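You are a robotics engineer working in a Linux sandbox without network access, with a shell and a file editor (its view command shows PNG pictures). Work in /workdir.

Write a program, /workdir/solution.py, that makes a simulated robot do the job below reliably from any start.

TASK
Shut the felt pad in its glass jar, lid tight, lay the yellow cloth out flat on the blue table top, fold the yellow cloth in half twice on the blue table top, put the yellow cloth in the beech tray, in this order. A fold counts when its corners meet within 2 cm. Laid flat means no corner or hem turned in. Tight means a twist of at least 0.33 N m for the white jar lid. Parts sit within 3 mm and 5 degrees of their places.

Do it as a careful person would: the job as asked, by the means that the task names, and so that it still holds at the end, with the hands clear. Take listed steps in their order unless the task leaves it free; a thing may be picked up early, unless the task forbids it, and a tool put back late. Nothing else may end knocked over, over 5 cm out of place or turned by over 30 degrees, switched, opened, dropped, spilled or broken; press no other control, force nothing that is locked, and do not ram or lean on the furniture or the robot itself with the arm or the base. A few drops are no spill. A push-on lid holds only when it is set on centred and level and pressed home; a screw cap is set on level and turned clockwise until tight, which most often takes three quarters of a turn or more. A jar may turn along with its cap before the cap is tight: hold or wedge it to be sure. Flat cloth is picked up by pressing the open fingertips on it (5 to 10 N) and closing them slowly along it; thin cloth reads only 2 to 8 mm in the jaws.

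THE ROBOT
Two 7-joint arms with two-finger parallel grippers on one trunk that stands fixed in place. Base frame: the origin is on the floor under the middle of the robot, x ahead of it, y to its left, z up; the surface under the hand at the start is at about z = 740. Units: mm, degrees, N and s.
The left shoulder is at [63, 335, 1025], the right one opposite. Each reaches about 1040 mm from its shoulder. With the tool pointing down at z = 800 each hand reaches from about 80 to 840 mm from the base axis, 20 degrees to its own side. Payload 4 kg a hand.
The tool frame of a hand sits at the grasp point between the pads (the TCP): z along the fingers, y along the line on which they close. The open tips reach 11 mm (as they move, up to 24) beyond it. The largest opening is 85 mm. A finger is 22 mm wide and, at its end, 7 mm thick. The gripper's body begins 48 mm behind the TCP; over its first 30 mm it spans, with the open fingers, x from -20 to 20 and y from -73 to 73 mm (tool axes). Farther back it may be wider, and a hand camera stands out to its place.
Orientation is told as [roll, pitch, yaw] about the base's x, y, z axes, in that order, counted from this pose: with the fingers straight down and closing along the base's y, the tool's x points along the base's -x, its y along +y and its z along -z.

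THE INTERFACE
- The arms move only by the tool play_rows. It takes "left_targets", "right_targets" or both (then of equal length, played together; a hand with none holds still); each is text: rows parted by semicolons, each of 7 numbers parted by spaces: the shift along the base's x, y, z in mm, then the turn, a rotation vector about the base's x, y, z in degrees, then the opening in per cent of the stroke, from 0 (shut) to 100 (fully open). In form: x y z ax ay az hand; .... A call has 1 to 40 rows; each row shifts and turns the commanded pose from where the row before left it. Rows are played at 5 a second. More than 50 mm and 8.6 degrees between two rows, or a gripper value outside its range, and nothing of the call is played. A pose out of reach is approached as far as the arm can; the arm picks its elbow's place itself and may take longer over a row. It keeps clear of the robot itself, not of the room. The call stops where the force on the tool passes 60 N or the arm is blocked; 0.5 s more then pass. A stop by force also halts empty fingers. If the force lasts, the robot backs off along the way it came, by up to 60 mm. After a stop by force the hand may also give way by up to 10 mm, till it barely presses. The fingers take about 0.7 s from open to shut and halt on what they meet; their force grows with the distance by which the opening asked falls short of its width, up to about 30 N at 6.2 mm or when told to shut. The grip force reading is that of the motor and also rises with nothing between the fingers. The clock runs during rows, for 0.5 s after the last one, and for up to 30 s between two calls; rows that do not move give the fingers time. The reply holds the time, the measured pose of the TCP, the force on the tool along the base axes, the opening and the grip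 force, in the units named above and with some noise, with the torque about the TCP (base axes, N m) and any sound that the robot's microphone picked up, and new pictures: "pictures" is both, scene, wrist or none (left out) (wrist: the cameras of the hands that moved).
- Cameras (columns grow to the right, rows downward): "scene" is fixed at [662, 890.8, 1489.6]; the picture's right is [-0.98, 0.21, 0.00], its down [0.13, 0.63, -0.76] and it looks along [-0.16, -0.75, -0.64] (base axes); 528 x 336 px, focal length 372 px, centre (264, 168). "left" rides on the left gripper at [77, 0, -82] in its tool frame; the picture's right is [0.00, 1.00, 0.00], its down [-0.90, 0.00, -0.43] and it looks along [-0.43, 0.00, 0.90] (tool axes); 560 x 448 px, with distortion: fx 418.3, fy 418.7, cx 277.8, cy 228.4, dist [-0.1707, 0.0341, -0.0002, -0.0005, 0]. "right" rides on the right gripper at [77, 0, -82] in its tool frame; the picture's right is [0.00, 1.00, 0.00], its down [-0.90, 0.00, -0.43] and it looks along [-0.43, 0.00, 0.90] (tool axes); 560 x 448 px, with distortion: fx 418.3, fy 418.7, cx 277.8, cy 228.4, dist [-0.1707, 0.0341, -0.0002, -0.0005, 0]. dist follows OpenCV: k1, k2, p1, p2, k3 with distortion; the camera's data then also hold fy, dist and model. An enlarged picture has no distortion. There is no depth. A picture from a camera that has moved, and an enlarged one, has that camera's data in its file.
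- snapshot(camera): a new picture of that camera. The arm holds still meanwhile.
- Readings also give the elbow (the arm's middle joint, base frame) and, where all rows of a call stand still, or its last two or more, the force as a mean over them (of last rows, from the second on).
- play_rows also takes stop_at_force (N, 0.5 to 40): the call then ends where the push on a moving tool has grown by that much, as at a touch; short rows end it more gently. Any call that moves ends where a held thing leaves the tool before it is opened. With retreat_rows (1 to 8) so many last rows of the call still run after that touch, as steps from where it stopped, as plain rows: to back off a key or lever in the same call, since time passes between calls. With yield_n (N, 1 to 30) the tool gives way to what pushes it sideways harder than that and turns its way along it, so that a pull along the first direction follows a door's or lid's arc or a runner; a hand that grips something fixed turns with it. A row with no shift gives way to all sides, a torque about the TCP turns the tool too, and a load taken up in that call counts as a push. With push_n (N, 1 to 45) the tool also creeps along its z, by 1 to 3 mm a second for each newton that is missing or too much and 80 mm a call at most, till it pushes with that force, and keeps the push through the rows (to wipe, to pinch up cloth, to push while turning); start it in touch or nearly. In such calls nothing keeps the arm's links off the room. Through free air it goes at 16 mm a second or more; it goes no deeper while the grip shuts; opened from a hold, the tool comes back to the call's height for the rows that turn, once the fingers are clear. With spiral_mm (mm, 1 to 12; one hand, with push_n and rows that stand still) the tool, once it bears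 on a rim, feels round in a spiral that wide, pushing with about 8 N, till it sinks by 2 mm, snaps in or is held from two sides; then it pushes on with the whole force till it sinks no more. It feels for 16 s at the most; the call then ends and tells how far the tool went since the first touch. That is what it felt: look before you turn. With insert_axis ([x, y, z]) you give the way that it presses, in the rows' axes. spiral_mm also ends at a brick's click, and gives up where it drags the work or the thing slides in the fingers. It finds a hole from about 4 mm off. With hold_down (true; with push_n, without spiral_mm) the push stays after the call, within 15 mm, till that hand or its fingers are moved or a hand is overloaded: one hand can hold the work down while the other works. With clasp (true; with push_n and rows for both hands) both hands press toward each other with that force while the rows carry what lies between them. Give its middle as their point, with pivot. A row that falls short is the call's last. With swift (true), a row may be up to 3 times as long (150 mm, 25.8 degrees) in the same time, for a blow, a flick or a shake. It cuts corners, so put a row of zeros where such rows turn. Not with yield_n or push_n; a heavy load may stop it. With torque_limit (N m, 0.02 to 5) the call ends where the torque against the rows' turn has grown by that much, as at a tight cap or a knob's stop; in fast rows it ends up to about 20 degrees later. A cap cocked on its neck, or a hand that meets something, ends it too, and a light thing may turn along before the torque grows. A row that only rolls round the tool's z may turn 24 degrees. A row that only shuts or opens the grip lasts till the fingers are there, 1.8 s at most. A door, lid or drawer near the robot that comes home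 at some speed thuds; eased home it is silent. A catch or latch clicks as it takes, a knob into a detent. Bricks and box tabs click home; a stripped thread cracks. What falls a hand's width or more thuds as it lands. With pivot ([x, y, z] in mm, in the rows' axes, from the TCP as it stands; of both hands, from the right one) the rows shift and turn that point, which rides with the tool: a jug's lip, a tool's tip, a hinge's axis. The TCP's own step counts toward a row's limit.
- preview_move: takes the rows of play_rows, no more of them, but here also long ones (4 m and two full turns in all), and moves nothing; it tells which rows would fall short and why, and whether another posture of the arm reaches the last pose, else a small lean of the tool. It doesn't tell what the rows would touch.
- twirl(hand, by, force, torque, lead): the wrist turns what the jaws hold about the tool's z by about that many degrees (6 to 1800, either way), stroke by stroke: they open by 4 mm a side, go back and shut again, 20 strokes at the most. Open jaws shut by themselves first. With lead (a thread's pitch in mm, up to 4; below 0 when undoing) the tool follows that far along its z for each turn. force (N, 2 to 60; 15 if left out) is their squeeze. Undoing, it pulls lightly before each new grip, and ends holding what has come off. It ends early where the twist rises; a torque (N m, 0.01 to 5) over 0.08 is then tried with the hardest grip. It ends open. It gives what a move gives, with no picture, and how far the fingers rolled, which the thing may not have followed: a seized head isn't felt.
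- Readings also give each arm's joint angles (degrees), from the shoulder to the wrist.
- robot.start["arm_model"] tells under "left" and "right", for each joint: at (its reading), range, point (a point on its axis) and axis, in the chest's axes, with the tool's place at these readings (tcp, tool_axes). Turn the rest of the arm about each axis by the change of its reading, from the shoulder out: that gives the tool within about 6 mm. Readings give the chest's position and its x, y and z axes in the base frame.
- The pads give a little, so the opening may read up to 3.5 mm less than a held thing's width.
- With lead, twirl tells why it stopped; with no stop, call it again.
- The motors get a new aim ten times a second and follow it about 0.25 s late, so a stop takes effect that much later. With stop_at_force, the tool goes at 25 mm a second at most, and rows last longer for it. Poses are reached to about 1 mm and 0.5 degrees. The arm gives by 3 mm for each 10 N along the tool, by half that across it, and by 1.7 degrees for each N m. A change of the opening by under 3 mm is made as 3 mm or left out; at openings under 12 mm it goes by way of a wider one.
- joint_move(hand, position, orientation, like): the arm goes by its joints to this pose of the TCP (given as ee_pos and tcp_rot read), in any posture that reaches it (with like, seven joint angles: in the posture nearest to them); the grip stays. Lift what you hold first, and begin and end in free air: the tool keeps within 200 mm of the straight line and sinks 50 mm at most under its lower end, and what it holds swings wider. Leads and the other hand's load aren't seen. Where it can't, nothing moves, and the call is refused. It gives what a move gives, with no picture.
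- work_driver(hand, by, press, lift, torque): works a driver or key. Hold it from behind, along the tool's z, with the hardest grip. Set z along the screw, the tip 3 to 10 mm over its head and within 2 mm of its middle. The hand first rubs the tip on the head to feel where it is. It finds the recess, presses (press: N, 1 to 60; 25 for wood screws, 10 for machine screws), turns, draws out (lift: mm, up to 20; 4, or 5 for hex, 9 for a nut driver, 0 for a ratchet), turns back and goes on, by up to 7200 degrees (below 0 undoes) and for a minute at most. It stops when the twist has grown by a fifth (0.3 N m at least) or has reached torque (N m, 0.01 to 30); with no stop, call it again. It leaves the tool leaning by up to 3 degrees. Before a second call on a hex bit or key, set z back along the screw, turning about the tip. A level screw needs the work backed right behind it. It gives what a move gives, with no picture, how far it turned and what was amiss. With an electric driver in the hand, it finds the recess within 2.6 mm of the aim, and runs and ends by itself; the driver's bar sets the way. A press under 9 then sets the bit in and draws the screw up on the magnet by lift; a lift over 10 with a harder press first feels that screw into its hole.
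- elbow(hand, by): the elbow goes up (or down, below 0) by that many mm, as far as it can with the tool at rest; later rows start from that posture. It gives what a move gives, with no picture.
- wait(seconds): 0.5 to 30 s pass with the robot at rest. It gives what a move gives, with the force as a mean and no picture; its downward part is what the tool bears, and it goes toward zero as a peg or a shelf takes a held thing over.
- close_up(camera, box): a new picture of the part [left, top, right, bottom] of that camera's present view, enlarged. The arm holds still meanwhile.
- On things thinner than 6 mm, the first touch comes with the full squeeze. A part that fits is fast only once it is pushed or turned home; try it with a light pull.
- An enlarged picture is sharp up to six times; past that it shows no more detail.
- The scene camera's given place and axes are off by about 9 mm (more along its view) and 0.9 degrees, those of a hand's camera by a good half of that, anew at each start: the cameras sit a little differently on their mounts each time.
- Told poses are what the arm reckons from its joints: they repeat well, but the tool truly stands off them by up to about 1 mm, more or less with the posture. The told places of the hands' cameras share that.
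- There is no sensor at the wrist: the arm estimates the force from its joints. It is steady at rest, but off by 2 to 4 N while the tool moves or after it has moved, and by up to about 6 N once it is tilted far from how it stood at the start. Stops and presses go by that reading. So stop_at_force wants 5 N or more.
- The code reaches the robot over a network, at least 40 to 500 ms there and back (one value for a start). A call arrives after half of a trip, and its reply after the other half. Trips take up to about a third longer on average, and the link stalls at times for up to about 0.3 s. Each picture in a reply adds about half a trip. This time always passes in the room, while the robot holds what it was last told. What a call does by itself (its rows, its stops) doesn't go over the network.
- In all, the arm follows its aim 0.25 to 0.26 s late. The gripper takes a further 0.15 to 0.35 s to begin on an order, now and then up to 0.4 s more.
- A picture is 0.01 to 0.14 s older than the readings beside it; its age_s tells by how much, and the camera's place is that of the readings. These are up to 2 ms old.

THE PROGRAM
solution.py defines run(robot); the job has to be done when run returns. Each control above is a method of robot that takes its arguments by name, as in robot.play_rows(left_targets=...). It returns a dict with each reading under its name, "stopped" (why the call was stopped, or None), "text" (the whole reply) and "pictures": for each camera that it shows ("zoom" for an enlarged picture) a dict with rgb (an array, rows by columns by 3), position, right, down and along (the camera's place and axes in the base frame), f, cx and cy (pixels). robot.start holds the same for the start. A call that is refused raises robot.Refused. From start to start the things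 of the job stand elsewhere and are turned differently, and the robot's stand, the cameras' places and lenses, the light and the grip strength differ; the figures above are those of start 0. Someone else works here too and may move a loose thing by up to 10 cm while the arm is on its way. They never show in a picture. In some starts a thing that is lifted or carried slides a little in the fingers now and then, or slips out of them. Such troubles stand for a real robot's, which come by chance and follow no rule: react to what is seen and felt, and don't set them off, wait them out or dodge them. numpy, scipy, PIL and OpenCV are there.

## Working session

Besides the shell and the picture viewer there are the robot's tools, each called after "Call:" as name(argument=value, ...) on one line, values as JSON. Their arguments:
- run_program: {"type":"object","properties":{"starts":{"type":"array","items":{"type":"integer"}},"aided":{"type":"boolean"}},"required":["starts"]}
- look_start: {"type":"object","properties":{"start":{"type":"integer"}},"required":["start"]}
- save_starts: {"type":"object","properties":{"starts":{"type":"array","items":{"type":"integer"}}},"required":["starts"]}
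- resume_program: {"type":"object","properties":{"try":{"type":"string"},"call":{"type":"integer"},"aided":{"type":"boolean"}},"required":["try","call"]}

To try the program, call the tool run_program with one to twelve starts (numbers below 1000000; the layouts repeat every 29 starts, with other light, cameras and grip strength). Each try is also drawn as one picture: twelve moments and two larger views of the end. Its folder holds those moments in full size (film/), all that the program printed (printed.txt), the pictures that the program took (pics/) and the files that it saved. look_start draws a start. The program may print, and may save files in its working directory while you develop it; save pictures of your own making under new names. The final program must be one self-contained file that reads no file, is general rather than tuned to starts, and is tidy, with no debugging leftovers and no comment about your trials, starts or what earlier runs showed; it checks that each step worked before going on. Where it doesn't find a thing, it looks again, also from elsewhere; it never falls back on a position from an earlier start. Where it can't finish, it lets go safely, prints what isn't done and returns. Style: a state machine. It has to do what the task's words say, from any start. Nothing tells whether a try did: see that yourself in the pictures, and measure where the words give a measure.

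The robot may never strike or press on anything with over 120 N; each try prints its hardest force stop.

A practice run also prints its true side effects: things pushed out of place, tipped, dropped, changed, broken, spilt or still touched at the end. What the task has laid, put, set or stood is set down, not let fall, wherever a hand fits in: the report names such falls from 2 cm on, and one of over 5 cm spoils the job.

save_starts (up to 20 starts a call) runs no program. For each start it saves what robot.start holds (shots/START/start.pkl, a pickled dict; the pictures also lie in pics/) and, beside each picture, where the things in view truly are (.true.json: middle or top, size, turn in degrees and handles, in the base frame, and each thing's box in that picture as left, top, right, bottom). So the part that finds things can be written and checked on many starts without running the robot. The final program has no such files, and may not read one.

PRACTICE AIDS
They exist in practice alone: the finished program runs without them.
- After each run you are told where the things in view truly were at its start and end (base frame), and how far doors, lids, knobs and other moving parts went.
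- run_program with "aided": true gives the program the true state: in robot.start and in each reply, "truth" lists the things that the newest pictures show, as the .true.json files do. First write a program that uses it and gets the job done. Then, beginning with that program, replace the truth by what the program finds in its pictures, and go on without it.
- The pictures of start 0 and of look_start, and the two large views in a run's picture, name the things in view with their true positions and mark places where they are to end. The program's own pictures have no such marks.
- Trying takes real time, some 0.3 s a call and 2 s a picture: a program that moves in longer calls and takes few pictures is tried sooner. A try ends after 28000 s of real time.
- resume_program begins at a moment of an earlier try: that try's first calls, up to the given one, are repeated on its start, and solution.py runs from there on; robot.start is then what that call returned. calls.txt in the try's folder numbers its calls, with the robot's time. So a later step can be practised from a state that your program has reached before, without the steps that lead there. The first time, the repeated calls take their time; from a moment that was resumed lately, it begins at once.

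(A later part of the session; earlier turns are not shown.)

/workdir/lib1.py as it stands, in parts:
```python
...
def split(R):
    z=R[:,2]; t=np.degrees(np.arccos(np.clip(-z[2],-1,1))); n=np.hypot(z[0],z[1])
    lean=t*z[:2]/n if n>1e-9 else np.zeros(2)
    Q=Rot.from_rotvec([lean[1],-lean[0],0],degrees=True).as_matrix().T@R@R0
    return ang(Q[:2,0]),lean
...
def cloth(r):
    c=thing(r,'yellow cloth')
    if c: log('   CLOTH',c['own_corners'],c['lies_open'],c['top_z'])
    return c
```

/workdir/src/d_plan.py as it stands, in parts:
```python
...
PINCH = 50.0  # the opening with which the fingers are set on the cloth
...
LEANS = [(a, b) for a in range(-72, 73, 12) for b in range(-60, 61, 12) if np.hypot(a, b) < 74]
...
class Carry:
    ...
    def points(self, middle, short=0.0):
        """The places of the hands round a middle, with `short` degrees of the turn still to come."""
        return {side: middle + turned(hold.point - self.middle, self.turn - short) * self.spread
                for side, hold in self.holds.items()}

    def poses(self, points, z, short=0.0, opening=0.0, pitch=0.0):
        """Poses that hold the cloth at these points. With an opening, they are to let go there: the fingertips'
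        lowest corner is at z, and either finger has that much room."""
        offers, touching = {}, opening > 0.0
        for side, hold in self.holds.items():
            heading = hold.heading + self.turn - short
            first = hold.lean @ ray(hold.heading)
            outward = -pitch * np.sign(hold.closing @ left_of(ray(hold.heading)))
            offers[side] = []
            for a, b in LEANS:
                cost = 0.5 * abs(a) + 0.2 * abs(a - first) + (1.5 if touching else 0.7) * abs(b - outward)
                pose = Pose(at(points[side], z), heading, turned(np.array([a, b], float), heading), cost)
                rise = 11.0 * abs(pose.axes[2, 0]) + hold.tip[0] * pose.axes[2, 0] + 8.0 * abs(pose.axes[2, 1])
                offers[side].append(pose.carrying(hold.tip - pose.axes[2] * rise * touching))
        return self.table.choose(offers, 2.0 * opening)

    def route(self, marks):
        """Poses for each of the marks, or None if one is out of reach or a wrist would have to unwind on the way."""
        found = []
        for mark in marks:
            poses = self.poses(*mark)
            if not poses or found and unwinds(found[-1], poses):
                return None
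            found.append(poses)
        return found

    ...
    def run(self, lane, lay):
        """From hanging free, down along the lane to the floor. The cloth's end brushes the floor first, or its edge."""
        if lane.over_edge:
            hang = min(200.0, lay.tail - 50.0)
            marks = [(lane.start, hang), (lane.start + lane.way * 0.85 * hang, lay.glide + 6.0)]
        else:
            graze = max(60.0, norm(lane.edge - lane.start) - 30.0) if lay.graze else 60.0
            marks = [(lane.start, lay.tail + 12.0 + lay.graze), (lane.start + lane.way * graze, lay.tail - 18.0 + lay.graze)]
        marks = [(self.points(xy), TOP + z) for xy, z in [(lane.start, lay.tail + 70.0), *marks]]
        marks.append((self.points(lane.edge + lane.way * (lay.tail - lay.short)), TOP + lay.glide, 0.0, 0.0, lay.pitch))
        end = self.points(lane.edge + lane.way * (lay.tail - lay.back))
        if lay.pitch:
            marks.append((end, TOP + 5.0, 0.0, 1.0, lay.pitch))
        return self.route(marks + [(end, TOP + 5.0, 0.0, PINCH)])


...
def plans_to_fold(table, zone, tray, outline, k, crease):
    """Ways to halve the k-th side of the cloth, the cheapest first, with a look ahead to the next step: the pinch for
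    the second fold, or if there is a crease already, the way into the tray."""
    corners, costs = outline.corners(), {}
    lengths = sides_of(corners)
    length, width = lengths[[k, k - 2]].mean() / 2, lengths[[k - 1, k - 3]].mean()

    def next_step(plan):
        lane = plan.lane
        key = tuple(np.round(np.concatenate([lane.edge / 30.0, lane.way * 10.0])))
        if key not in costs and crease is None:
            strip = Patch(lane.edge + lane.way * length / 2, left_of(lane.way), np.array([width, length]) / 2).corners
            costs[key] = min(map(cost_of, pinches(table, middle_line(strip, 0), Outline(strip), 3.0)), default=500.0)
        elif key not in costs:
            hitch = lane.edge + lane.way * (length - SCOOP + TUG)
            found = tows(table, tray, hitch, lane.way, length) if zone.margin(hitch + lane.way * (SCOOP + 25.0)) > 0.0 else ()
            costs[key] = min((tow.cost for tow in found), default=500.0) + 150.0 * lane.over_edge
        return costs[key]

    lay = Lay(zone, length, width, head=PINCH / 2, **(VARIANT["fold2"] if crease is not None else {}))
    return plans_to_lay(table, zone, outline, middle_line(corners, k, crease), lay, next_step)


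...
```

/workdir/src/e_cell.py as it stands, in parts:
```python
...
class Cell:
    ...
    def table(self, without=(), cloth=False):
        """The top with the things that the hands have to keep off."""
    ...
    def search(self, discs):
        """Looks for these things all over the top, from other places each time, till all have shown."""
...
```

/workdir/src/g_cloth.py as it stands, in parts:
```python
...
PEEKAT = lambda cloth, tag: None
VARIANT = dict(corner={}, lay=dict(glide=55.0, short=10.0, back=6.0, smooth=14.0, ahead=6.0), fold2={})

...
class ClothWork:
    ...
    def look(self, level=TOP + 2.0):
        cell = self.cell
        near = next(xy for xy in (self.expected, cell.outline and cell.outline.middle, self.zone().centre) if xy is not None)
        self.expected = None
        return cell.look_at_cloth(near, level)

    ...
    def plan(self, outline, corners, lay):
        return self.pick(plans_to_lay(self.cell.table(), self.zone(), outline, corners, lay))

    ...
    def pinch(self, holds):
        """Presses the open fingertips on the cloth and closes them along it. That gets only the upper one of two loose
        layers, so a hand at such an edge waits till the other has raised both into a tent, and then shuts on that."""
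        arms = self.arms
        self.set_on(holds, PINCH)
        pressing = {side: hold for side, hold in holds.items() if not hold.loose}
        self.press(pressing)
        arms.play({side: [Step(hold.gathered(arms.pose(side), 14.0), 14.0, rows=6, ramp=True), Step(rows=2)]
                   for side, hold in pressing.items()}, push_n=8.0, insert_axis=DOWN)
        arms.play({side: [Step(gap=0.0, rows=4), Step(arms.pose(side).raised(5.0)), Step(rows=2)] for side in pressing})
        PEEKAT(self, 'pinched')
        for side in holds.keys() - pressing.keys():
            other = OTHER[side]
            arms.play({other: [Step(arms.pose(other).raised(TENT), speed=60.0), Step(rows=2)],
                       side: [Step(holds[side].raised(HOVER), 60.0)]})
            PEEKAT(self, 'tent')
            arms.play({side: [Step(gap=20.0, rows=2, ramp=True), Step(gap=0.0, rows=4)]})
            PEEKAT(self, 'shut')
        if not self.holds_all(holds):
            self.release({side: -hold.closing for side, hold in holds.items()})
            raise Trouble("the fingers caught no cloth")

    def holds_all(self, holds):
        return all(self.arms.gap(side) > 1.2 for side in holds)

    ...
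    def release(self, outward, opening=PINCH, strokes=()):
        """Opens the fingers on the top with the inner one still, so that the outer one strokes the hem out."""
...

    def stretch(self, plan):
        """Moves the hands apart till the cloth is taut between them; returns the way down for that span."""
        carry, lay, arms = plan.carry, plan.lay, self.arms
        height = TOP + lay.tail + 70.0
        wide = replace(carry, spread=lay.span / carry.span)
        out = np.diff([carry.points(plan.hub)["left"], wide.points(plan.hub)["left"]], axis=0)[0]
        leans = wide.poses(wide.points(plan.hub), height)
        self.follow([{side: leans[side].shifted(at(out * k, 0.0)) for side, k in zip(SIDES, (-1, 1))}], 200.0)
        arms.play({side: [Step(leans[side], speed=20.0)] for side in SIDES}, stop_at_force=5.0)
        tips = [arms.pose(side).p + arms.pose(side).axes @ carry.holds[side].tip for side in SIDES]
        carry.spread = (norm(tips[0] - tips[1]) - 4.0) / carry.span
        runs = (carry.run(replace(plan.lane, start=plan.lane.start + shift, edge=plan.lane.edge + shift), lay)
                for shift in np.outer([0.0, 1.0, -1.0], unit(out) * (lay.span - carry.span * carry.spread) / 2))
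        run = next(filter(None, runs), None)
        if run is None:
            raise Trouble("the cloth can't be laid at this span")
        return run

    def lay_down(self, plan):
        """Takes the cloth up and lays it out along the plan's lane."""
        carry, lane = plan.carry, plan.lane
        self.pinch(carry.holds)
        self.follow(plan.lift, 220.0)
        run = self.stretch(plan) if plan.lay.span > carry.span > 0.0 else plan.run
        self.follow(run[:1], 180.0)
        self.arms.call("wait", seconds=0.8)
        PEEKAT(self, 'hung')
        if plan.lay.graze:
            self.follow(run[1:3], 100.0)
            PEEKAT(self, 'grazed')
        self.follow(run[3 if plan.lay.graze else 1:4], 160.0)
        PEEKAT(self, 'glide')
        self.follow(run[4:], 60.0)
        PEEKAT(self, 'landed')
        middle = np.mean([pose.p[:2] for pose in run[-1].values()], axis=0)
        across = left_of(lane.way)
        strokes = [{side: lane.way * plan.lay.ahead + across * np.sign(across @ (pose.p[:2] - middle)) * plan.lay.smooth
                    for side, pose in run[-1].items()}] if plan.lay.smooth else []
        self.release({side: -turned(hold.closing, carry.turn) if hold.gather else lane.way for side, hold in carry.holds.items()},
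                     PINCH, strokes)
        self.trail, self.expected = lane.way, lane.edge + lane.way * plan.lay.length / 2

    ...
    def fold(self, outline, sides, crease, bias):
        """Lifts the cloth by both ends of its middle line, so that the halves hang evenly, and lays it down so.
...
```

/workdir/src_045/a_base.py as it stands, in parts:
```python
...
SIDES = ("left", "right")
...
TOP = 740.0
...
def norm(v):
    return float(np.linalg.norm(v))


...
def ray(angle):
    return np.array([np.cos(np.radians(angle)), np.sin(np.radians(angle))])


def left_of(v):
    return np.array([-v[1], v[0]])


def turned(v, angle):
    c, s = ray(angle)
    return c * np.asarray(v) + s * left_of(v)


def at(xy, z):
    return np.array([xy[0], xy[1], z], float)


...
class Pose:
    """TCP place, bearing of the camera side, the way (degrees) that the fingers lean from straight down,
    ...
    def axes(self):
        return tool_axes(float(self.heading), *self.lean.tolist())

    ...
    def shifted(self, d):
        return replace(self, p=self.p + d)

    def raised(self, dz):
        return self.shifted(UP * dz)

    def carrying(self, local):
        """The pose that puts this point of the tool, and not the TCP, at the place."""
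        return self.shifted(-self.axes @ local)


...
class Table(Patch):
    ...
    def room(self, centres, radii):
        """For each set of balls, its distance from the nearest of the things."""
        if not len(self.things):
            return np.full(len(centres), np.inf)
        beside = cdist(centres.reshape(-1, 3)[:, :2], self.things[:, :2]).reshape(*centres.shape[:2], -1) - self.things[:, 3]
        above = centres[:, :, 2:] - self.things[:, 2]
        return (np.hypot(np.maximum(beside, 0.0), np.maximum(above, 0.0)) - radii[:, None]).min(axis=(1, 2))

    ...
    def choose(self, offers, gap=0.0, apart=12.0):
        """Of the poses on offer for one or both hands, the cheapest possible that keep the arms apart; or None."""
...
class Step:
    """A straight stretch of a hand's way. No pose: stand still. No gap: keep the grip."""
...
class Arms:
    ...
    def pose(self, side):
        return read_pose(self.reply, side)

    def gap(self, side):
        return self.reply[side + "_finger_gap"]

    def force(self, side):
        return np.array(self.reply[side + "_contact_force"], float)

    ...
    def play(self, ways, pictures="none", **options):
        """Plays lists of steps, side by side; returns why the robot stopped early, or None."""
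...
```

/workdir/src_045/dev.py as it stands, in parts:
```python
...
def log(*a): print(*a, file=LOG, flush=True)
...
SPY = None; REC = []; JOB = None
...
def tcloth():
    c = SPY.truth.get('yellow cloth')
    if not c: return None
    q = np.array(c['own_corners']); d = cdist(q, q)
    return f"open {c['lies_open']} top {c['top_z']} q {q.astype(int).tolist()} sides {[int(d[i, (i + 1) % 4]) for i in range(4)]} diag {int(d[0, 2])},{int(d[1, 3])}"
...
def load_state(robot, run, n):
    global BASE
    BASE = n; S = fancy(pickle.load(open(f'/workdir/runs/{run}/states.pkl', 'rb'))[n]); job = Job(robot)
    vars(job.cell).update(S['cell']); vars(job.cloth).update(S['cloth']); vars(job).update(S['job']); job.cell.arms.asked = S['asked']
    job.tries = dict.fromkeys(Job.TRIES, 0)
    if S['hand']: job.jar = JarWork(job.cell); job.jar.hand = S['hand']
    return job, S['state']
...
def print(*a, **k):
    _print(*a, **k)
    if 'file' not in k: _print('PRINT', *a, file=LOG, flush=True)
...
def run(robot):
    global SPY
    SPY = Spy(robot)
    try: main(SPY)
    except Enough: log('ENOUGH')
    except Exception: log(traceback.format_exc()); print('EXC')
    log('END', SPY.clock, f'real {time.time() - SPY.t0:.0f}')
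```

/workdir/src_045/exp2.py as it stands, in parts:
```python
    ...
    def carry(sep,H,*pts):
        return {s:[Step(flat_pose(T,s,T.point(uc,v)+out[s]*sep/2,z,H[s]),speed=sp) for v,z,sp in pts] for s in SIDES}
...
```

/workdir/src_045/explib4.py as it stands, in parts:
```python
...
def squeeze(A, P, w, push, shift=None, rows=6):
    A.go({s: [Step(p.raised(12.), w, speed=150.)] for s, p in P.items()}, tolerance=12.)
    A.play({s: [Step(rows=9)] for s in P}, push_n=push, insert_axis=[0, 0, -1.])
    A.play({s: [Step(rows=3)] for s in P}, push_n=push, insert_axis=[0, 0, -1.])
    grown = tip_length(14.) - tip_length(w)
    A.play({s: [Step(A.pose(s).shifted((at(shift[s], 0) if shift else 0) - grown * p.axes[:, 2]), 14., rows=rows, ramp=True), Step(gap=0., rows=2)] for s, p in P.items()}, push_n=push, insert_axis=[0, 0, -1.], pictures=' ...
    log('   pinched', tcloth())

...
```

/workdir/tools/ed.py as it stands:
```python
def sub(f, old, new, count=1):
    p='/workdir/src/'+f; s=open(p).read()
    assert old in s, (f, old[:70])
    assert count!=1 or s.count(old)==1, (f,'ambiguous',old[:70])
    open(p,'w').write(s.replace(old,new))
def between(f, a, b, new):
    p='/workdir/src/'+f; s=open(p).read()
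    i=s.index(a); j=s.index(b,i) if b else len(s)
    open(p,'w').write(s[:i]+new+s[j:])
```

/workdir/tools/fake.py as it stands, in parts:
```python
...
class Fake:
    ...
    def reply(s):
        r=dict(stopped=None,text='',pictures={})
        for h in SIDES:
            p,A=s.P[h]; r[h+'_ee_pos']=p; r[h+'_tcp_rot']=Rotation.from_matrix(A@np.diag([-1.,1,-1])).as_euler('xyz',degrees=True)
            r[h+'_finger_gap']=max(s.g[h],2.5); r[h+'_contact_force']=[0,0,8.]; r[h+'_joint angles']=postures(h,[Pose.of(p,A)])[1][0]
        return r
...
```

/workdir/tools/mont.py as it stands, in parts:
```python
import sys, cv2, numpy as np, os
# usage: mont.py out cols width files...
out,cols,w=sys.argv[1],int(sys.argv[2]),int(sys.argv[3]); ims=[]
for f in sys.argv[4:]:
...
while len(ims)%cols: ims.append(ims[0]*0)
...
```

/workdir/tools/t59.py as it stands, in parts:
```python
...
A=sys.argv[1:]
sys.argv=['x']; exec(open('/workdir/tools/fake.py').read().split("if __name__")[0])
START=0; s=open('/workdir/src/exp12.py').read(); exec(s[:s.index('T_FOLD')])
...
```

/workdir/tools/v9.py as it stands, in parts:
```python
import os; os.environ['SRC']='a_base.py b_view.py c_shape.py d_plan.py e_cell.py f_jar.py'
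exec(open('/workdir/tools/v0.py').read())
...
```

View /workdir/out/m.png

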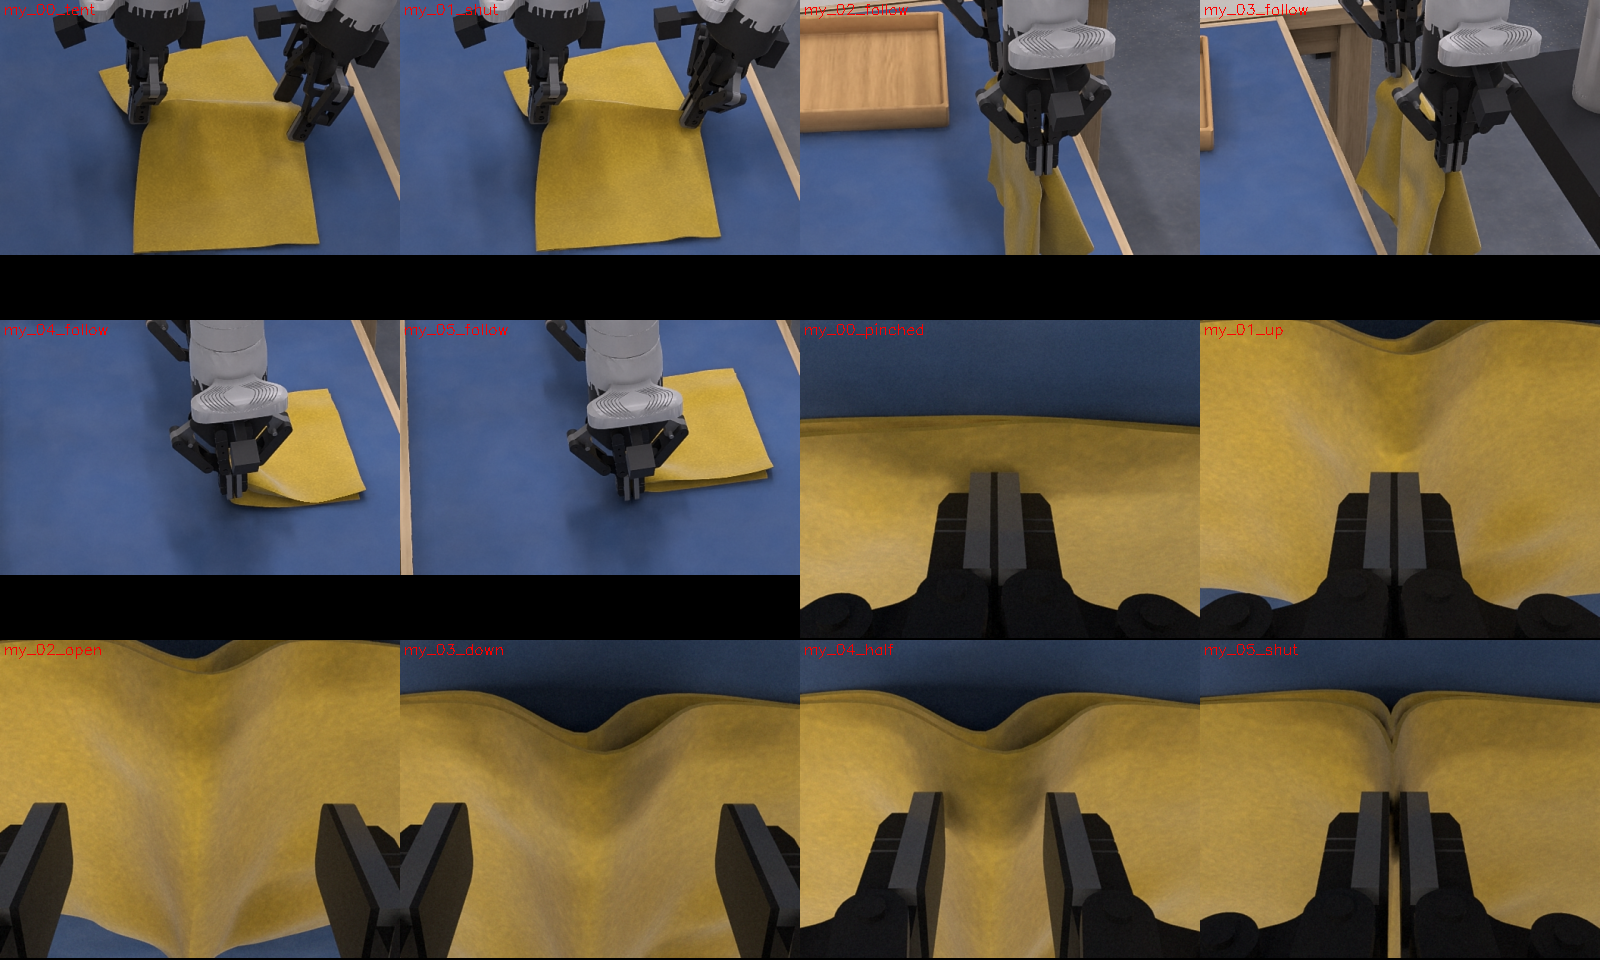

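```bash
cd /workdir && cp -r src src_048 && python - <<'E'
import sys; sys.path.insert(0,'/workdir/tools')
from ed import *
sub('g_cloth.py',"""VARIANT = dict(corner={}, lay=dict(glide=55.0, short=10.0, back=6.0, smooth=14.0, ahead=6.0), fold2={})""",
"""VARIANT = dict(corner=dict(outer=14.0), lay=dict(glide=45.0, short=16.0, smooth=12.0, ahead=6.0, pitch=36.0),
               fold2=dict(graze=8.0, drags=(180.0, 140.0, 100.0)))
REGRIP = 4.0""")
sub('g_cloth.py',"""        arms.play({side: [Step(gap=0.0, rows=4), Step(arms.pose(side).raised(5.0)), Step(rows=2)] for side in pressing})
""","""        arms.play({side: [Step(gap=0.0), Step(arms.pose(side).raised(5.0), rows=3), Step(rows=2)] for side in pressing})
        self.squeeze(pressing)
""")
sub('g_cloth.py',"""            arms.play({side: [Step(gap=20.0, rows=2, ramp=True), Step(gap=0.0, rows=4)]})
""","""            arms.play({side: [Step(gap=20.0, rows=2, ramp=True), Step(gap=0.0), Step(arms.pose(side).raised(3.0), rows=3)]})
            self.squeeze([side])
""")
sub('g_cloth.py',"""    def holds_all(self, holds):""","""    def squeeze(self, sides):
        \"\"\"The fingers halt on bunched cloth, which then gives way; they are eased and shut again till they are firm.\"\"\"
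        arms = self.arms
        for _ in range(3):
            slack = [side for side in sides if arms.grip(side) < 17.0 or arms.gap(side) > 5.5]
            if slack:
                arms.play({side: [Step(gap=REGRIP), Step(gap=0.0), Step(arms.pose(side).raised(0.5), rows=2)] for side in slack})

    def holds_all(self, holds):""")
sub('a_base.py',"""    def force(self, side):""","""    def grip(self, side):
        return self.reply[side + "_grasp_force"]

    def force(self, side):""")
E
cat > src/exp13.py <<'E'

STOP = lambda name, clock: name in ('flatten', 'stow') or name == 'tug' and not P.get('tug') and (JOB.cloth.look(TOP + 7.) and True)
KK = [0]
def PEEKAT(c, tag):
    A = c.arms
    if tag in P.get('pics', ()):
        ims = [SPY.snapshot(camera=s)['pictures'][s]['rgb'][:, :, ::-1] for s in SIDES]
        cv2.imwrite(f'my_{KK[0]:02d}_{tag}.png', np.vstack(ims)); KK[0] += 1
    else: SPY.snapshot(camera='scene')
    log('   now', tag, *[f"{s[0]} {A.gap(s)}/{A.grip(s):.0f}" for s in SIDES], tcloth())
def main(robot):
    global JOB
    JOB, state = load_state(robot, P['run'], P['n'])
    globals().update(P.get('set', {})); VARIANT.update(P.get('var', {}))
    JOB.run(state)
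E
cat > src/p.py <<'E'
P = dict(run='028_start3', n=174, pics=('tent','shut','hung','glide'))
E
tools/b.sh dev.py exp13.py p.py
```

```text
2142 solution.py
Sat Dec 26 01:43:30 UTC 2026
```

Call:
resume_program(try="028_start3", call=174, aided=true)

```text
start 3: the program ran to its end; ended at 518 s after 39 calls; force stops 0; side effects: none; picture: runs/049_start3/film.png
truly, at the start (base frame, mm): glass jar middle [612.0, 37.0, 770.0], turned 30.0 degrees; felt pad middle [754.0, 148.0, 752.0], turned -19.0 degrees; white jar lid middle [623.0, 242.0, 747.0], turned 144.0 degrees; yellow cloth middle [683.0, -120.0, 764.0], its own corners [[663.0, -126.0, 741.0], [650.0, -242.0, 741.0], [787.0, -109.0, 741.0], [732.0, 23.0, 749.0]], 22% lying open; blue table top top [700.0, -140.0, 740.0], turned 90.0 degrees; cloth tray top [734.0, -454.0, 746.0], turned -98.0 degrees
truly, at the end (base frame, mm): glass jar middle [503.0, 322.0, 770.0], turned -49.0 degrees; white jar lid middle [503.0, 322.0, 796.0], turned 130.0 degrees; yellow cloth middle [733.0, -62.0, 744.0], its own corners [[614.0, -17.0, 745.0], [622.0, -33.0, 741.0], [618.0, -19.0, 742.0], [621.0, -11.0, 744.0]], 26% lying open; blue table top top [700.0, -140.0, 740.0], turned 90.0 degrees; cloth tray top [734.0, -454.0, 746.0], turned -98.0 degrees; short maple divider middle [415.0, 542.0, 769.0], turned -90.0 degrees; short maple divider middle [415.0, 572.0, 769.0], turned -90.0 degrees; short maple divider middle [415.0, 602.0, 769.0], turned -90.0 degrees; short maple divider middle [415.0, 632.0, 769.0], turned -90.0 degrees; short maple divider middle [415.0, 662.0, 769.0], turned -90.0 degrees; slotted holder middle [415.0, 632.0, 750.0], turned -90.0 degrees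; short maple divider middle [415.0, 692.0, 769.0], turned -90.0 degrees; short maple divider middle [415.0, 722.0, 769.0], turned -90.0 degrees
```

```bash
cd /workdir; grep "now\|LOOK\|PLAN\|pinch\|squeeze\|END" runs/049_start3/log.txt | cut -c1-230; python tools/mont.py out/m.png 4 400 runs/049_start3/my_*.png
```

```text
  LOOK share 0.506 whole True flat False sides [354. 187. 359. 187.] miss 7 TRUE open 0.51 top 748.0 q [[537, 209, 743], [538, -149, 743], [541, -152, 741], [538, 204, 741]] sides [358, 4, 356, 5] diag 361,353
  PLAN fold True span 165->0.0 cost 123 turn 23 way 22 edge [-152    0] l[-165   13] cl-0 tilt8 r[-165 -151] cl-0 tilt24
[9] 460.7s 2r set_on<pinch  |l [721.5  34.9 774.5] h0 l[8 0] F[0.5 0.2 0. ] Mz0.07 gap 50.4/0 |r [549.9  34.1 775.9] h0 l[24  0] F[0.7 0.  0.3] Mz-0.2 gap 50.1/0
[10] 463.2s 9r press<pinch {'push_n': 8.0} |l [721.8  34.5 763.6] h0 l[8 0] F[-1.2  1.7  8.2] Mz-0.11 gap 50.8/1
[11] 466.1s 8r pinch<lay_down {'push_n': 8.0} |l [722.2  35.7 766.6] h0 l[8 0] F[0.6 1.1 8.1] Mz-0.07 gap 13.3/1
[12] 472.7s 6r pinch<lay_down  |l [720.8  35.3 766.9] h0 l[8 0] F[1.1 0.6 2.7] Mz-0.09 gap 2.0/25
[13] Nones snapshot PEEKAT<pinch {'camera': 'scene'}
   now pinched l 2.0/25 r 50.1/0 open 0.48 top 763.0 q [[560, 209, 743], [559, -146, 743], [562, -149, 741], [560, 204, 741]] sides [355, 4, 353, 5] diag 358,350
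[14] 475.1s 7r pinch<lay_down  |l [720.2  35.4 815.4] h0 l[8 0] F[-0.5  1.2  0.1] Mz-0.12 gap 2.0/25 |r [548.9  34.7 774.9] h0 l[24  0] F[ 1.5 -1.   0.7] Mz-0.09 gap 60.1/0
[15] Nones snapshot PEEKAT<pinch {'camera': 'left'}
[16] Nones snapshot PEEKAT<pinch {'camera': 'right'}
   now tent l 2.0/25 r 60.1/0 open 0.46 top 806.0 q [[562, 206, 743], [571, -140, 743], [575, -142, 741], [563, 201, 741]] sides [346, 4, 343, 5] diag 348,341
[17] 487.5s 6r pinch<lay_down  |r [548.9  34.4 778.1] h0 l[24  0] F[ 1.4  0.  -0.4] Mz-0.22 gap 4.0/10
[18] 489.4s 4r squeeze<pinch  |r [549.   34.4 777.9] h0 l[24  0] F[ 1.2 -0.4 -0.5] Mz-0.2 gap 3.6/25
[19] Nones snapshot PEEKAT<pinch {'camera': 'left'}
[20] Nones snapshot PEEKAT<pinch {'camera': 'right'}
   now shut l 2.0/25 r 3.6/25 open 0.43 top 807.0 q [[558, 195, 743], [561, -122, 743], [565, -126, 741], [561, 193, 741]] sides [317, 6, 319, 4] diag 321,315
   now hung l 2.0/25 r 3.6/25 open 0.08 top 988.0 q [[557, 159, 807], [562, 127, 811], [553, 145, 800], [559, 162, 801]] sides [32, 22, 18, 7] diag 16,36
   now grazed l 2.0/25 r 3.6/24 open 0.11 top 903.0 q [[583, 56, 742], [593, 37, 741], [587, 52, 741], [591, 63, 741]] sides [21, 16, 11, 10] diag 5,26
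   now glide l 2.0/25 r 3.6/25 open 0.23 top 792.0 q [[616, 2, 745], [622, -17, 741], [619, -2, 741], [624, 8, 744]] sides [20, 15, 11, 10] diag 6,25
   now landed l 2.0/25 r 3.6/24 open 0.25 top 773.0 q [[614, -15, 745], [622, -31, 741], [618, -17, 742], [622, -9, 744]] sides [18, 14, 9, 10] diag 5,22
   now opened l 51.6/0 r 50.4/0 open 0.26 top 761.0 q [[614, -17, 745], [622, -33, 741], [618, -19, 742], [621, -11, 744]] sides [18, 14, 8, 9] diag 5,22
  LOOK share 0.256 whole True flat False sides [186. 177. 191. 180.] miss 4 TRUE open 0.26 top 761.0 q [[614, -17, 745], [622, -33, 741], [618, -19, 742], [621, -11, 744]] sides [18, 14, 8, 9] diag 5,22
END 517.0 real 166
```

```bash
cd /workdir && python - <<'E'
import sys; sys.path.insert(0,'/workdir/tools')
from ed import *
between('d_plan.py','    def poses(self, points, z, short=0.0','    def route(self, marks):','''    def poses(self, points, z, short=0.0, opening=0.0, pitch=(0.0, 0.0)):
        """Poses that hold the cloth at these points, the fingers pointing as nearly `pitch` off straight down as may be.
        With an opening, they are to let go there: the fingertips' lowest corner is at z, and either finger has that much room."""
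        offers, touching = {}, opening > 0.0
        for side, hold in self.holds.items():
            heading = hold.heading + self.turn - short
            first = hold.lean @ ray(hold.heading)
            wanted = norm(pitch) * np.sign(pitch @ left_of(ray(heading)))
            offers[side] = []
            for a, b in LEANS:
                cost = 0.5 * abs(a) + 0.2 * abs(a - first) + (1.5 if touching else 0.7) * abs(b - wanted)
                pose = Pose(at(points[side], z), heading, turned(np.array([a, b], float), heading), cost)
                rise = 11.0 * abs(pose.axes[2, 0]) + hold.tip[0] * pose.axes[2, 0] + 8.0 * abs(pose.axes[2, 1])
                offers[side].append(pose.carrying(hold.tip - pose.axes[2] * rise * touching))
        return self.table.choose(offers, 2.0 * opening)

''')
sub('d_plan.py','''        marks.append((self.points(lane.edge + lane.way * (lay.tail - lay.short)), TOP + lay.glide, 0.0, 0.0, lay.pitch))
        end = self.points(lane.edge + lane.way * (lay.tail - lay.back))
        if lay.pitch:
            marks.append((end, TOP + 5.0, 0.0, 1.0, lay.pitch))
        return self.route(marks + [(end, TOP + 5.0, 0.0, PINCH)])''','''        pitch = lane.way * lay.pitch
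        marks.append((self.points(lane.edge + lane.way * (lay.tail - lay.short)), TOP + lay.glide, 0.0, 0.0, pitch))
        end = self.points(lane.edge + lane.way * (lay.tail - lay.back))
        if lay.pitch:
            marks.append((end, TOP + 5.0, 0.0, 1.0, pitch))
        return self.route(marks + [(end, TOP + 5.0, 0.0, PINCH)] * (lay.pitch >= 0.0))''')
sub('d_plan.py','''**(VARIANT["fold2"] if crease is not None else {}))''','''**VARIANT["fold2" if crease is not None else "fold1"])''')
sub('g_cloth.py',"fold2=dict(graze=8.0, drags=(180.0, 140.0, 100.0)))","fold1=dict(pitch=-48.0), fold2=dict(pitch=-48.0, graze=8.0, drags=(180.0, 140.0, 100.0)))")
sub('g_cloth.py','''        self.release({side: -turned(hold.closing, carry.turn) if hold.gather else lane.way for side, hold in carry.holds.items()},
                     PINCH, strokes)
''','''        if plan.lay.pitch < 0.0:
            self.slip_off(carry.holds)
        else:
            self.release({side: -turned(hold.closing, carry.turn) if hold.gather else lane.way for side, hold in carry.holds.items()},
                         PINCH, strokes)
''')
sub('g_cloth.py','''    def stretch(self, plan):''','''    def slip_off(self, sides):
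        """Opens leaning fingers a little, the lower one staying where it is, and draws them back off the fold."""
        ways = {}
        for side in sides:
            pose = self.arms.pose(side)
            opened = pose.shifted(pose.axes[:, 1] * np.sign(pose.axes[2, 1]) * 10.0)
            clear = opened.shifted(-40.0 * pose.axes[:, 2])
            ways[side] = [Step(opened, 24.0, rows=4, ramp=True), Step(rows=2), Step(clear, speed=50.0), Step(clear.raised(50.0))]
        self.arms.play(ways)
        PEEKAT(self, 'opened')

    def stretch(self, plan):''')
E
tools/b.sh dev.py exp13.py p.py
```

```text
2157 solution.py
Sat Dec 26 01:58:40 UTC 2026
```

Call:
resume_program(try="028_start3", call=174, aided=true)

```text
start 3: the program ran to its end; ended at 511 s after 36 calls; force stops 0; side effects: none; picture: runs/050_start3/film.png
truly, at the start (base frame, mm): glass jar middle [612.0, 37.0, 770.0], turned 30.0 degrees; felt pad middle [754.0, 148.0, 752.0], turned -19.0 degrees; white jar lid middle [623.0, 242.0, 747.0], turned 144.0 degrees; yellow cloth middle [683.0, -120.0, 764.0], its own corners [[663.0, -126.0, 741.0], [650.0, -242.0, 741.0], [787.0, -109.0, 741.0], [732.0, 23.0, 749.0]], 22% lying open; blue table top top [700.0, -140.0, 740.0], turned 90.0 degrees; cloth tray top [734.0, -454.0, 746.0], turned -98.0 degrees
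truly, at the end (base frame, mm): glass jar middle [503.0, 322.0, 770.0], turned -49.0 degrees; white jar lid middle [503.0, 322.0, 796.0], turned 130.0 degrees; yellow cloth middle [785.0, -32.0, 748.0], its own corners [[670.0, 12.0, 741.0], [643.0, -23.0, 741.0], [812.0, 106.0, 741.0], [782.0, 96.0, 754.0]], 34% lying open; blue table top top [700.0, -140.0, 740.0], turned 90.0 degrees; cloth tray top [734.0, -454.0, 746.0], turned -98.0 degrees; short maple divider middle [415.0, 542.0, 769.0], turned -90.0 degrees; short maple divider middle [415.0, 572.0, 769.0], turned -90.0 degrees; short maple divider middle [415.0, 602.0, 769.0], turned -90.0 degrees; short maple divider middle [415.0, 632.0, 769.0], turned -90.0 degrees; short maple divider middle [415.0, 662.0, 769.0], turned -90.0 degrees; slotted holder middle [415.0, 632.0, 750.0], turned -90.0 degrees; short maple divider middle [415.0, 692.0, 769.0], turned -90.0 degrees; short maple divider middle [415.0, 722.0, 769.0], turned -90.0 degrees
```

```bash
cd /workdir; cat > tools/f2.py <<'E'
import re,sys,glob,numpy as np
from scipy.spatial.distance import pdist
for d in sorted(sum([glob.glob(f'/workdir/runs/{a}*') for a in sys.argv[1:]],[])):
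    print(d.split('/')[-1]); way=None; U=None
    for l in open(d+'/log.txt'):
        if 'PLAN' in l: print(l[:150].rstrip())
        elif l.startswith('PRINT') or 'PREVIEW' in l or 'Traceback' in l or l.startswith('END'): print(l[:200].rstrip())
        elif 'squeeze<' in l: print('     sq',re.findall(r'gap (\S+)',l))
        elif 'follow<' in l and '|' in l: print('     fo',re.findall(r'\|(\w \[.*?\]) (h\S+ l\[.*?\])',l))
        elif (' now ' in l or 'LOOK' in l) and ' q [' in l:
            q=np.array(eval(re.search(r'q (\[\[.*\]\])',l)[1]),float)
            print('  ',l.split('open')[0].strip()[:80] if 'opened' not in l else 'opened',q.astype(int).tolist(),'max %.0f'%pdist(q).max())
E
python tools/f2.py 050
```

```text
050_start3
   LOOK share 0.506 whole True flat False sides [354. 186. 359. 187.] miss 7 TRUE [[537, 209, 743], [538, -149, 743], [541, -152, 741], [538, 204, 741]] max 361
  PLAN fold True span 165->0.0 cost 158 turn 23 way 22 edge [-152    0] l[-165   14] cl-0 tilt8 r[-166 -150] cl-0 tilt24
   now pinched l 3.2/25 r 50.1/0 [[565, 207, 743], [563, -145, 743], [567, -148, 741], [566, 203, 741]] max 355
   now tent l 2.3/25 r 60.1/0 [[578, 201, 743], [579, -141, 743], [582, -144, 741], [578, 199, 741]] max 345
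   now shut l 2.3/25 r 2.0/25 [[575, 196, 742], [571, -126, 743], [582, -141, 741], [578, 198, 742]] max 339
     fo [('l [682.6  34.7 987.4]', 'h23 l[  4 -11]'), ('r [522.1 -37.8 990.4]', 'h22 l[22  9]')]
     fo [('l [714.  222.5 986.1]', 'h23 l[  4 -11]'), ('r [554.4 150.2 989.6]', 'h23 l[22  9]')]
   now hung l 2.0/25 r 2.0/25 [[579, 169, 804], [571, 156, 804], [759, 219, 741], [690, 237, 741]] max 208
     fo [('l [770.5  88.7 904.7]', 'h23 l[  9 -22]'), ('r [617.2  13.7 909.3]', 'h23 l[11  5]')]
   now grazed l 2.0/25 r 2.0/25 [[619, 72, 741], [609, 27, 741], [785, 134, 741], [708, 189, 753]] max 206
     fo [('l [827.4 -58.8 795.5]', 'h23 l[ 25 -29]'), ('r [ 688.5 -152.4  792.4]', 'h23 l[-7 49]')]
   now glide l 2.0/25 r 2.0/25 [[671, 21, 741], [638, -20, 741], [804, 108, 741], [773, 104, 755]] max 210
     fo [('l [832.7 -84.1 778.2]', 'h23 l[ 32 -13]'), ('r [ 694.7 -172.3  768.5]', 'h23 l[-7 49]')]
   now landed l 2.0/25 r 2.0/25 [[670, 10, 741], [643, -23, 741], [812, 106, 741], [781, 96, 755]] max 213
   opened [[670, 12, 741], [643, -23, 741], [812, 106, 741], [782, 96, 754]] max 213
   LOOK share 0.335 whole True flat False sides [299. 125. 248. 156.] miss 112 TRUE [[670, 12, 741], [643, -23, 741], [812, 106, 741], [782, 96, 754]] max 213
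END 509.8 real 136
```

```bash
cd /workdir && python - <<'E'
import cv2,numpy as np,glob
rows=[]
for r in ('049','050'):
    ims=[cv2.imread(f) for f in sorted(glob.glob(f'runs/{r}_start3/my_*'))[:2]]
    rows.append(np.hstack([x for im in ims for x in (im[100:448,60:500],im[548:,60:500])]))
cv2.imwrite('out/m.png',np.vstack(rows))
E
```

```text
(no output)
```

View /workdir/out/m.png

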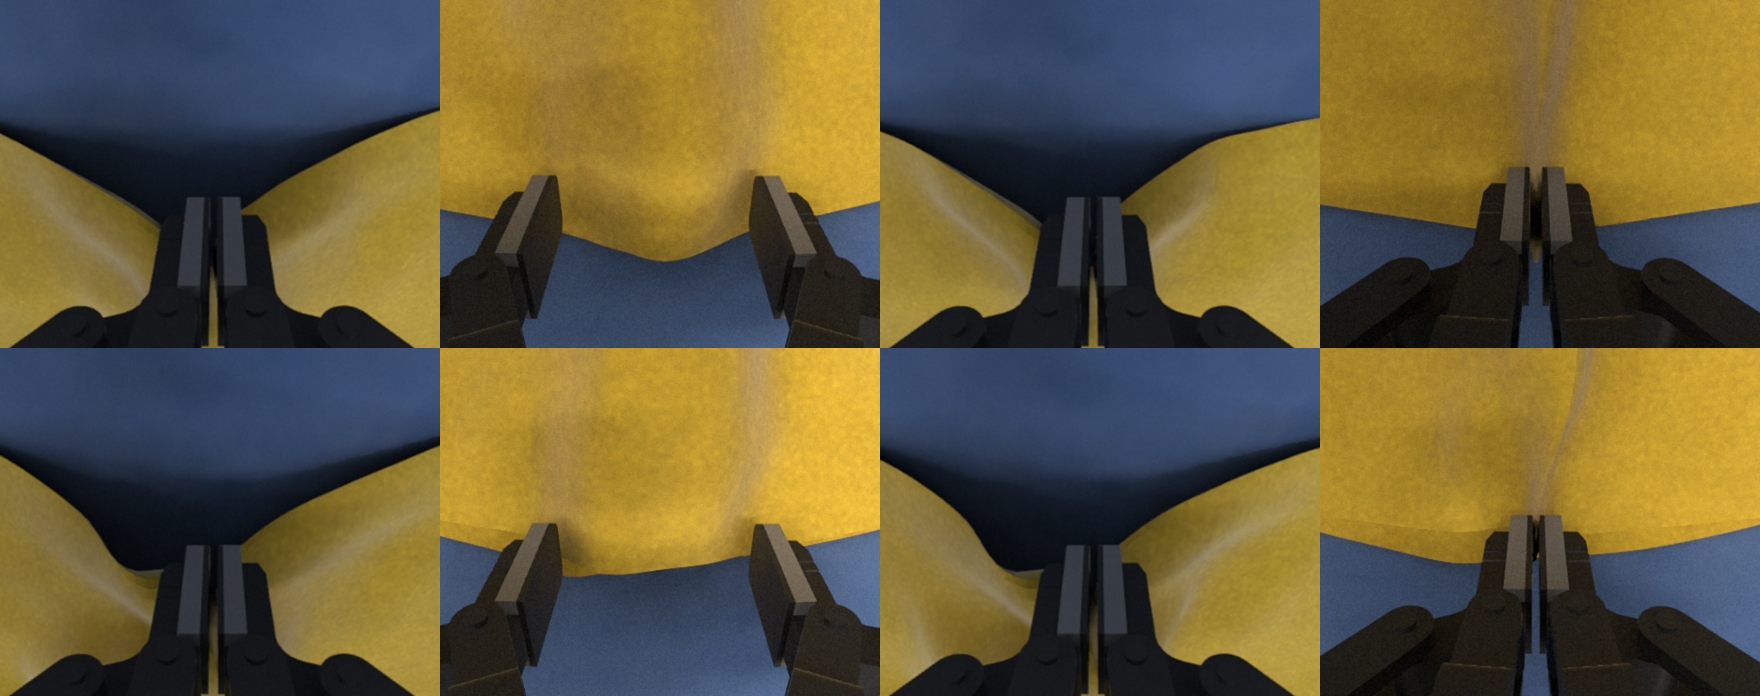

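```bash
cd /workdir && python tools/mont.py out/m.png 6 300 runs/035_start3/my_0[0-5]*.png runs/036_start3/my_0[2-7]*.png runs/038_start3/my_0[0-5]*.png; for r in 035 036 038 039; do echo $r; grep "now" runs/${r}_start3/log.txt | cut -c1-190; done
```

```text
035
   now pressed 50.4/1 z 763.4 open 0.51 top 748.0 q [[537, 209, 743], [537, -148, 743], [541, -152, 741], [538, 204, 741]] sides [357, 6, 356, 5] diag 361,352
   now g30 30.0/2 z 766.0 open 0.5 top 758.0 q [[531, 201, 743], [530, -136, 743], [535, -143, 741], [535, 198, 741]] sides [337, 8, 341, 5] diag 344,334
   now g14 14.0/2 z 766.7 open 0.5 top 760.0 q [[526, 192, 743], [523, -125, 743], [535, -143, 741], [535, 198, 742]] sides [317, 21, 341, 10] diag 335,323
   now g0 5.2/2 z 766.6 open 0.49 top 760.0 q [[523, 188, 742], [523, -125, 743], [535, -143, 741], [535, 198, 742]] sides [313, 21, 341, 15] diag 331,323
   now up10 2.3/25 z 771.5 open 0.49 top 764.0 q [[522, 187, 742], [523, -126, 743], [535, -144, 741], [535, 198, 742]] sides [313, 21, 342, 17] diag 331,324
   now up40 2.3/25 z 811.7 open 0.49 top 804.0 q [[506, 169, 741], [515, -113, 741], [535, -144, 741], [535, 198, 742]] sides [282, 36, 342, 41] diag 314,311
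   now up60 2.3/25 z 870.4 open 0.46 top 863.0 q [[483, 104, 741], [491, -41, 741], [535, -144, 741], [536, 198, 742]] sides [145, 112, 342, 107] diag 253,243
   now up100 2.3/25 z 970.6 open 0.3 top 963.0 q [[516, 24, 789], [535, 6, 786], [536, -145, 741], [536, 199, 742]] sides [26, 157, 344, 182] diag 176,197
036
   now gap [[-36.3]] [ True]
   now far 4.0/25 z 766.1 50.1/0 z 790.8 open 0.49 top 760.0 q [[555, 207, 743], [553, -147, 743], [557, -150, 741], [556, 202, 741]] sides [354, 5, 352, 5] diag 357,349
   now farup 4.0/24 z 778.1 50.1/0 z 790.7 open 0.48 top 771.0 q [[555, 207, 743], [554, -146, 743], [558, -149, 741], [556, 202, 741]] sides [353, 5, 351, 5] diag 356,348
   now pressed 4.0/24 z 778.4 50.8/2 z 763.3 open 0.49 top 771.0 q [[555, 207, 743], [554, -146, 743], [558, -149, 741], [556, 202, 741]] sides [353, 5, 351, 5] diag 356,348
   now g30 4.0/25 z 778.3 28.9/2 z 766.0 open 0.47 top 771.0 q [[548, 198, 743], [546, -133, 743], [555, -145, 741], [551, 196, 741]] sides [331, 15, 341, 4] diag 343,329
   now g14 4.0/25 z 778.3 13.7/3 z 766.5 open 0.47 top 771.0 q [[542, 191, 743], [542, -127, 743], [555, -145, 741], [550, 194, 741]] sides [318, 22, 339, 8] diag 336,321
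   now g0 4.0/25 z 778.3 2.9/9 z 766.4 open 0.46 top 771.0 q [[540, 190, 743], [542, -127, 743], [555, -145, 741], [550, 194, 741]] sides [317, 22, 339, 10] diag 335,321
   now up800 4.0/25 z 800.1 2.9/10 z 793.7 open 0.45 top 793.0 q [[540, 184, 743], [545, -126, 743], [558, -143, 741], [550, 189, 742]] sides [310, 21, 332, 11] diag 327,315
   now up990 4.0/25 z 893.4 2.9/10 z 891.0 open 0.23 top 886.0 q [[537, 91, 741], [545, -31, 741], [564, -61, 741], [553, 96, 741]] sides [122, 35, 157, 16] diag 154,127
038
   now pinched 6.4/8 z 766.1 4.8/3 z 767.9 open 0.47 top 762.0 q [[538, 188, 743], [539, -129, 743], [544, -139, 741], [546, 194, 742]] sides [317, 11, 333, 10] diag 327,323
   now up 6.4/7 z 789.1 2.3/24 z 792.4 open 0.46 top 785.0 q [[535, 185, 742], [539, -129, 743], [545, -139, 741], [545, 194, 742]] sides [314, 11, 333, 13] diag 324,323
   now open 6.4/7 z 789.0 70.5/0 z 792.2 open 0.46 top 780.0 q [[535, 185, 742], [539, -128, 743], [546, -139, 741], [546, 194, 742]] sides [313, 13, 333, 14] diag 324,322
   now down 6.4/8 z 789.1 70.5/0 z 773.1 open 0.46 top 780.0 q [[536, 185, 742], [540, -128, 743], [546, -139, 741], [546, 194, 742]] sides [313, 12, 333, 13] diag 324,322
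   now half 6.4/7 z 789.0 25.6/0 z 773.1 open 0.46 top 780.0 q [[536, 184, 742], [540, -128, 743], [546, -139, 741], [546, 193, 742]] sides [312, 12, 332, 13] diag 323,321
   now shut 6.4/7 z 789.2 4.4/3 z 773.1 open 0.44 top 781.0 q [[531, 176, 741], [531, -111, 743], [540, -128, 741], [544, 190, 742]] sides [287, 19, 318, 19] diag 304,301
   now up830 6.4/7 z 829.6 4.4/3 z 830.3 open 0.38 top 834.0 q [[528, 147, 741], [528, -85, 743], [537, -102, 741], [541, 162, 742]] sides [232, 19, 264, 19] diag 249,247
   now up990 6.4/6 z 900.2 4.4/3 z 918.8 open 0.14 top 923.0 q [[511, 45, 751], [516, 8, 751], [523, -4, 741], [522, 60, 741]] sides [37, 17, 64, 21] diag 51,53
039
   now pinched 7.5/6 z 766.1 0.0/20 z 768.3 open 0.49 top 758.0 q [[554, 207, 743], [548, -142, 743], [551, -145, 741], [555, 202, 741]] sides [349, 4, 347, 5] diag 352,344
   now up 7.2/5 z 813.9 0.0/20 z 817.5 open 0.46 top 805.0 q [[562, 200, 743], [558, -137, 743], [561, -140, 741], [563, 195, 741]] sides [337, 4, 335, 5] diag 340,332
   now open 7.2/5 z 813.8 60.1/0 z 817.3 open 0.46 top 805.0 q [[562, 200, 743], [558, -137, 743], [561, -140, 741], [563, 195, 741]] sides [337, 4, 335, 5] diag 340,332
   now down 7.2/5 z 813.8 60.1/0 z 791.0 open 0.46 top 805.0 q [[562, 200, 743], [558, -137, 743], [562, -140, 741], [563, 195, 741]] sides [337, 5, 335, 5] diag 340,332
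   now half 7.2/5 z 813.8 24.8/0 z 791.2 open 0.45 top 805.0 q [[562, 200, 743], [558, -137, 743], [562, -140, 741], [564, 194, 741]] sides [337, 5, 334, 6] diag 340,331
   now shut 7.2/5 z 813.8 2.3/25 z 791.3 open 0.43 top 805.0 q [[553, 186, 743], [553, -128, 743], [555, -129, 741], [558, 186, 741]] sides [314, 3, 315, 5] diag 315,314
   now up840 7.2/5 z 839.8 2.3/25 z 839.1 open 0.38 top 832.0 q [[550, 169, 743], [548, -105, 743], [550, -106, 741], [554, 168, 741]] sides [274, 3, 274, 4] diag 275,273
   now up890 7.2/5 z 890.5 2.3/24 z 890.5 open 0.24 top 882.0 q [[548, 121, 743], [544, -52, 742], [547, -54, 741], [553, 120, 741]] sides [173, 3, 174, 5] diag 175,172
```

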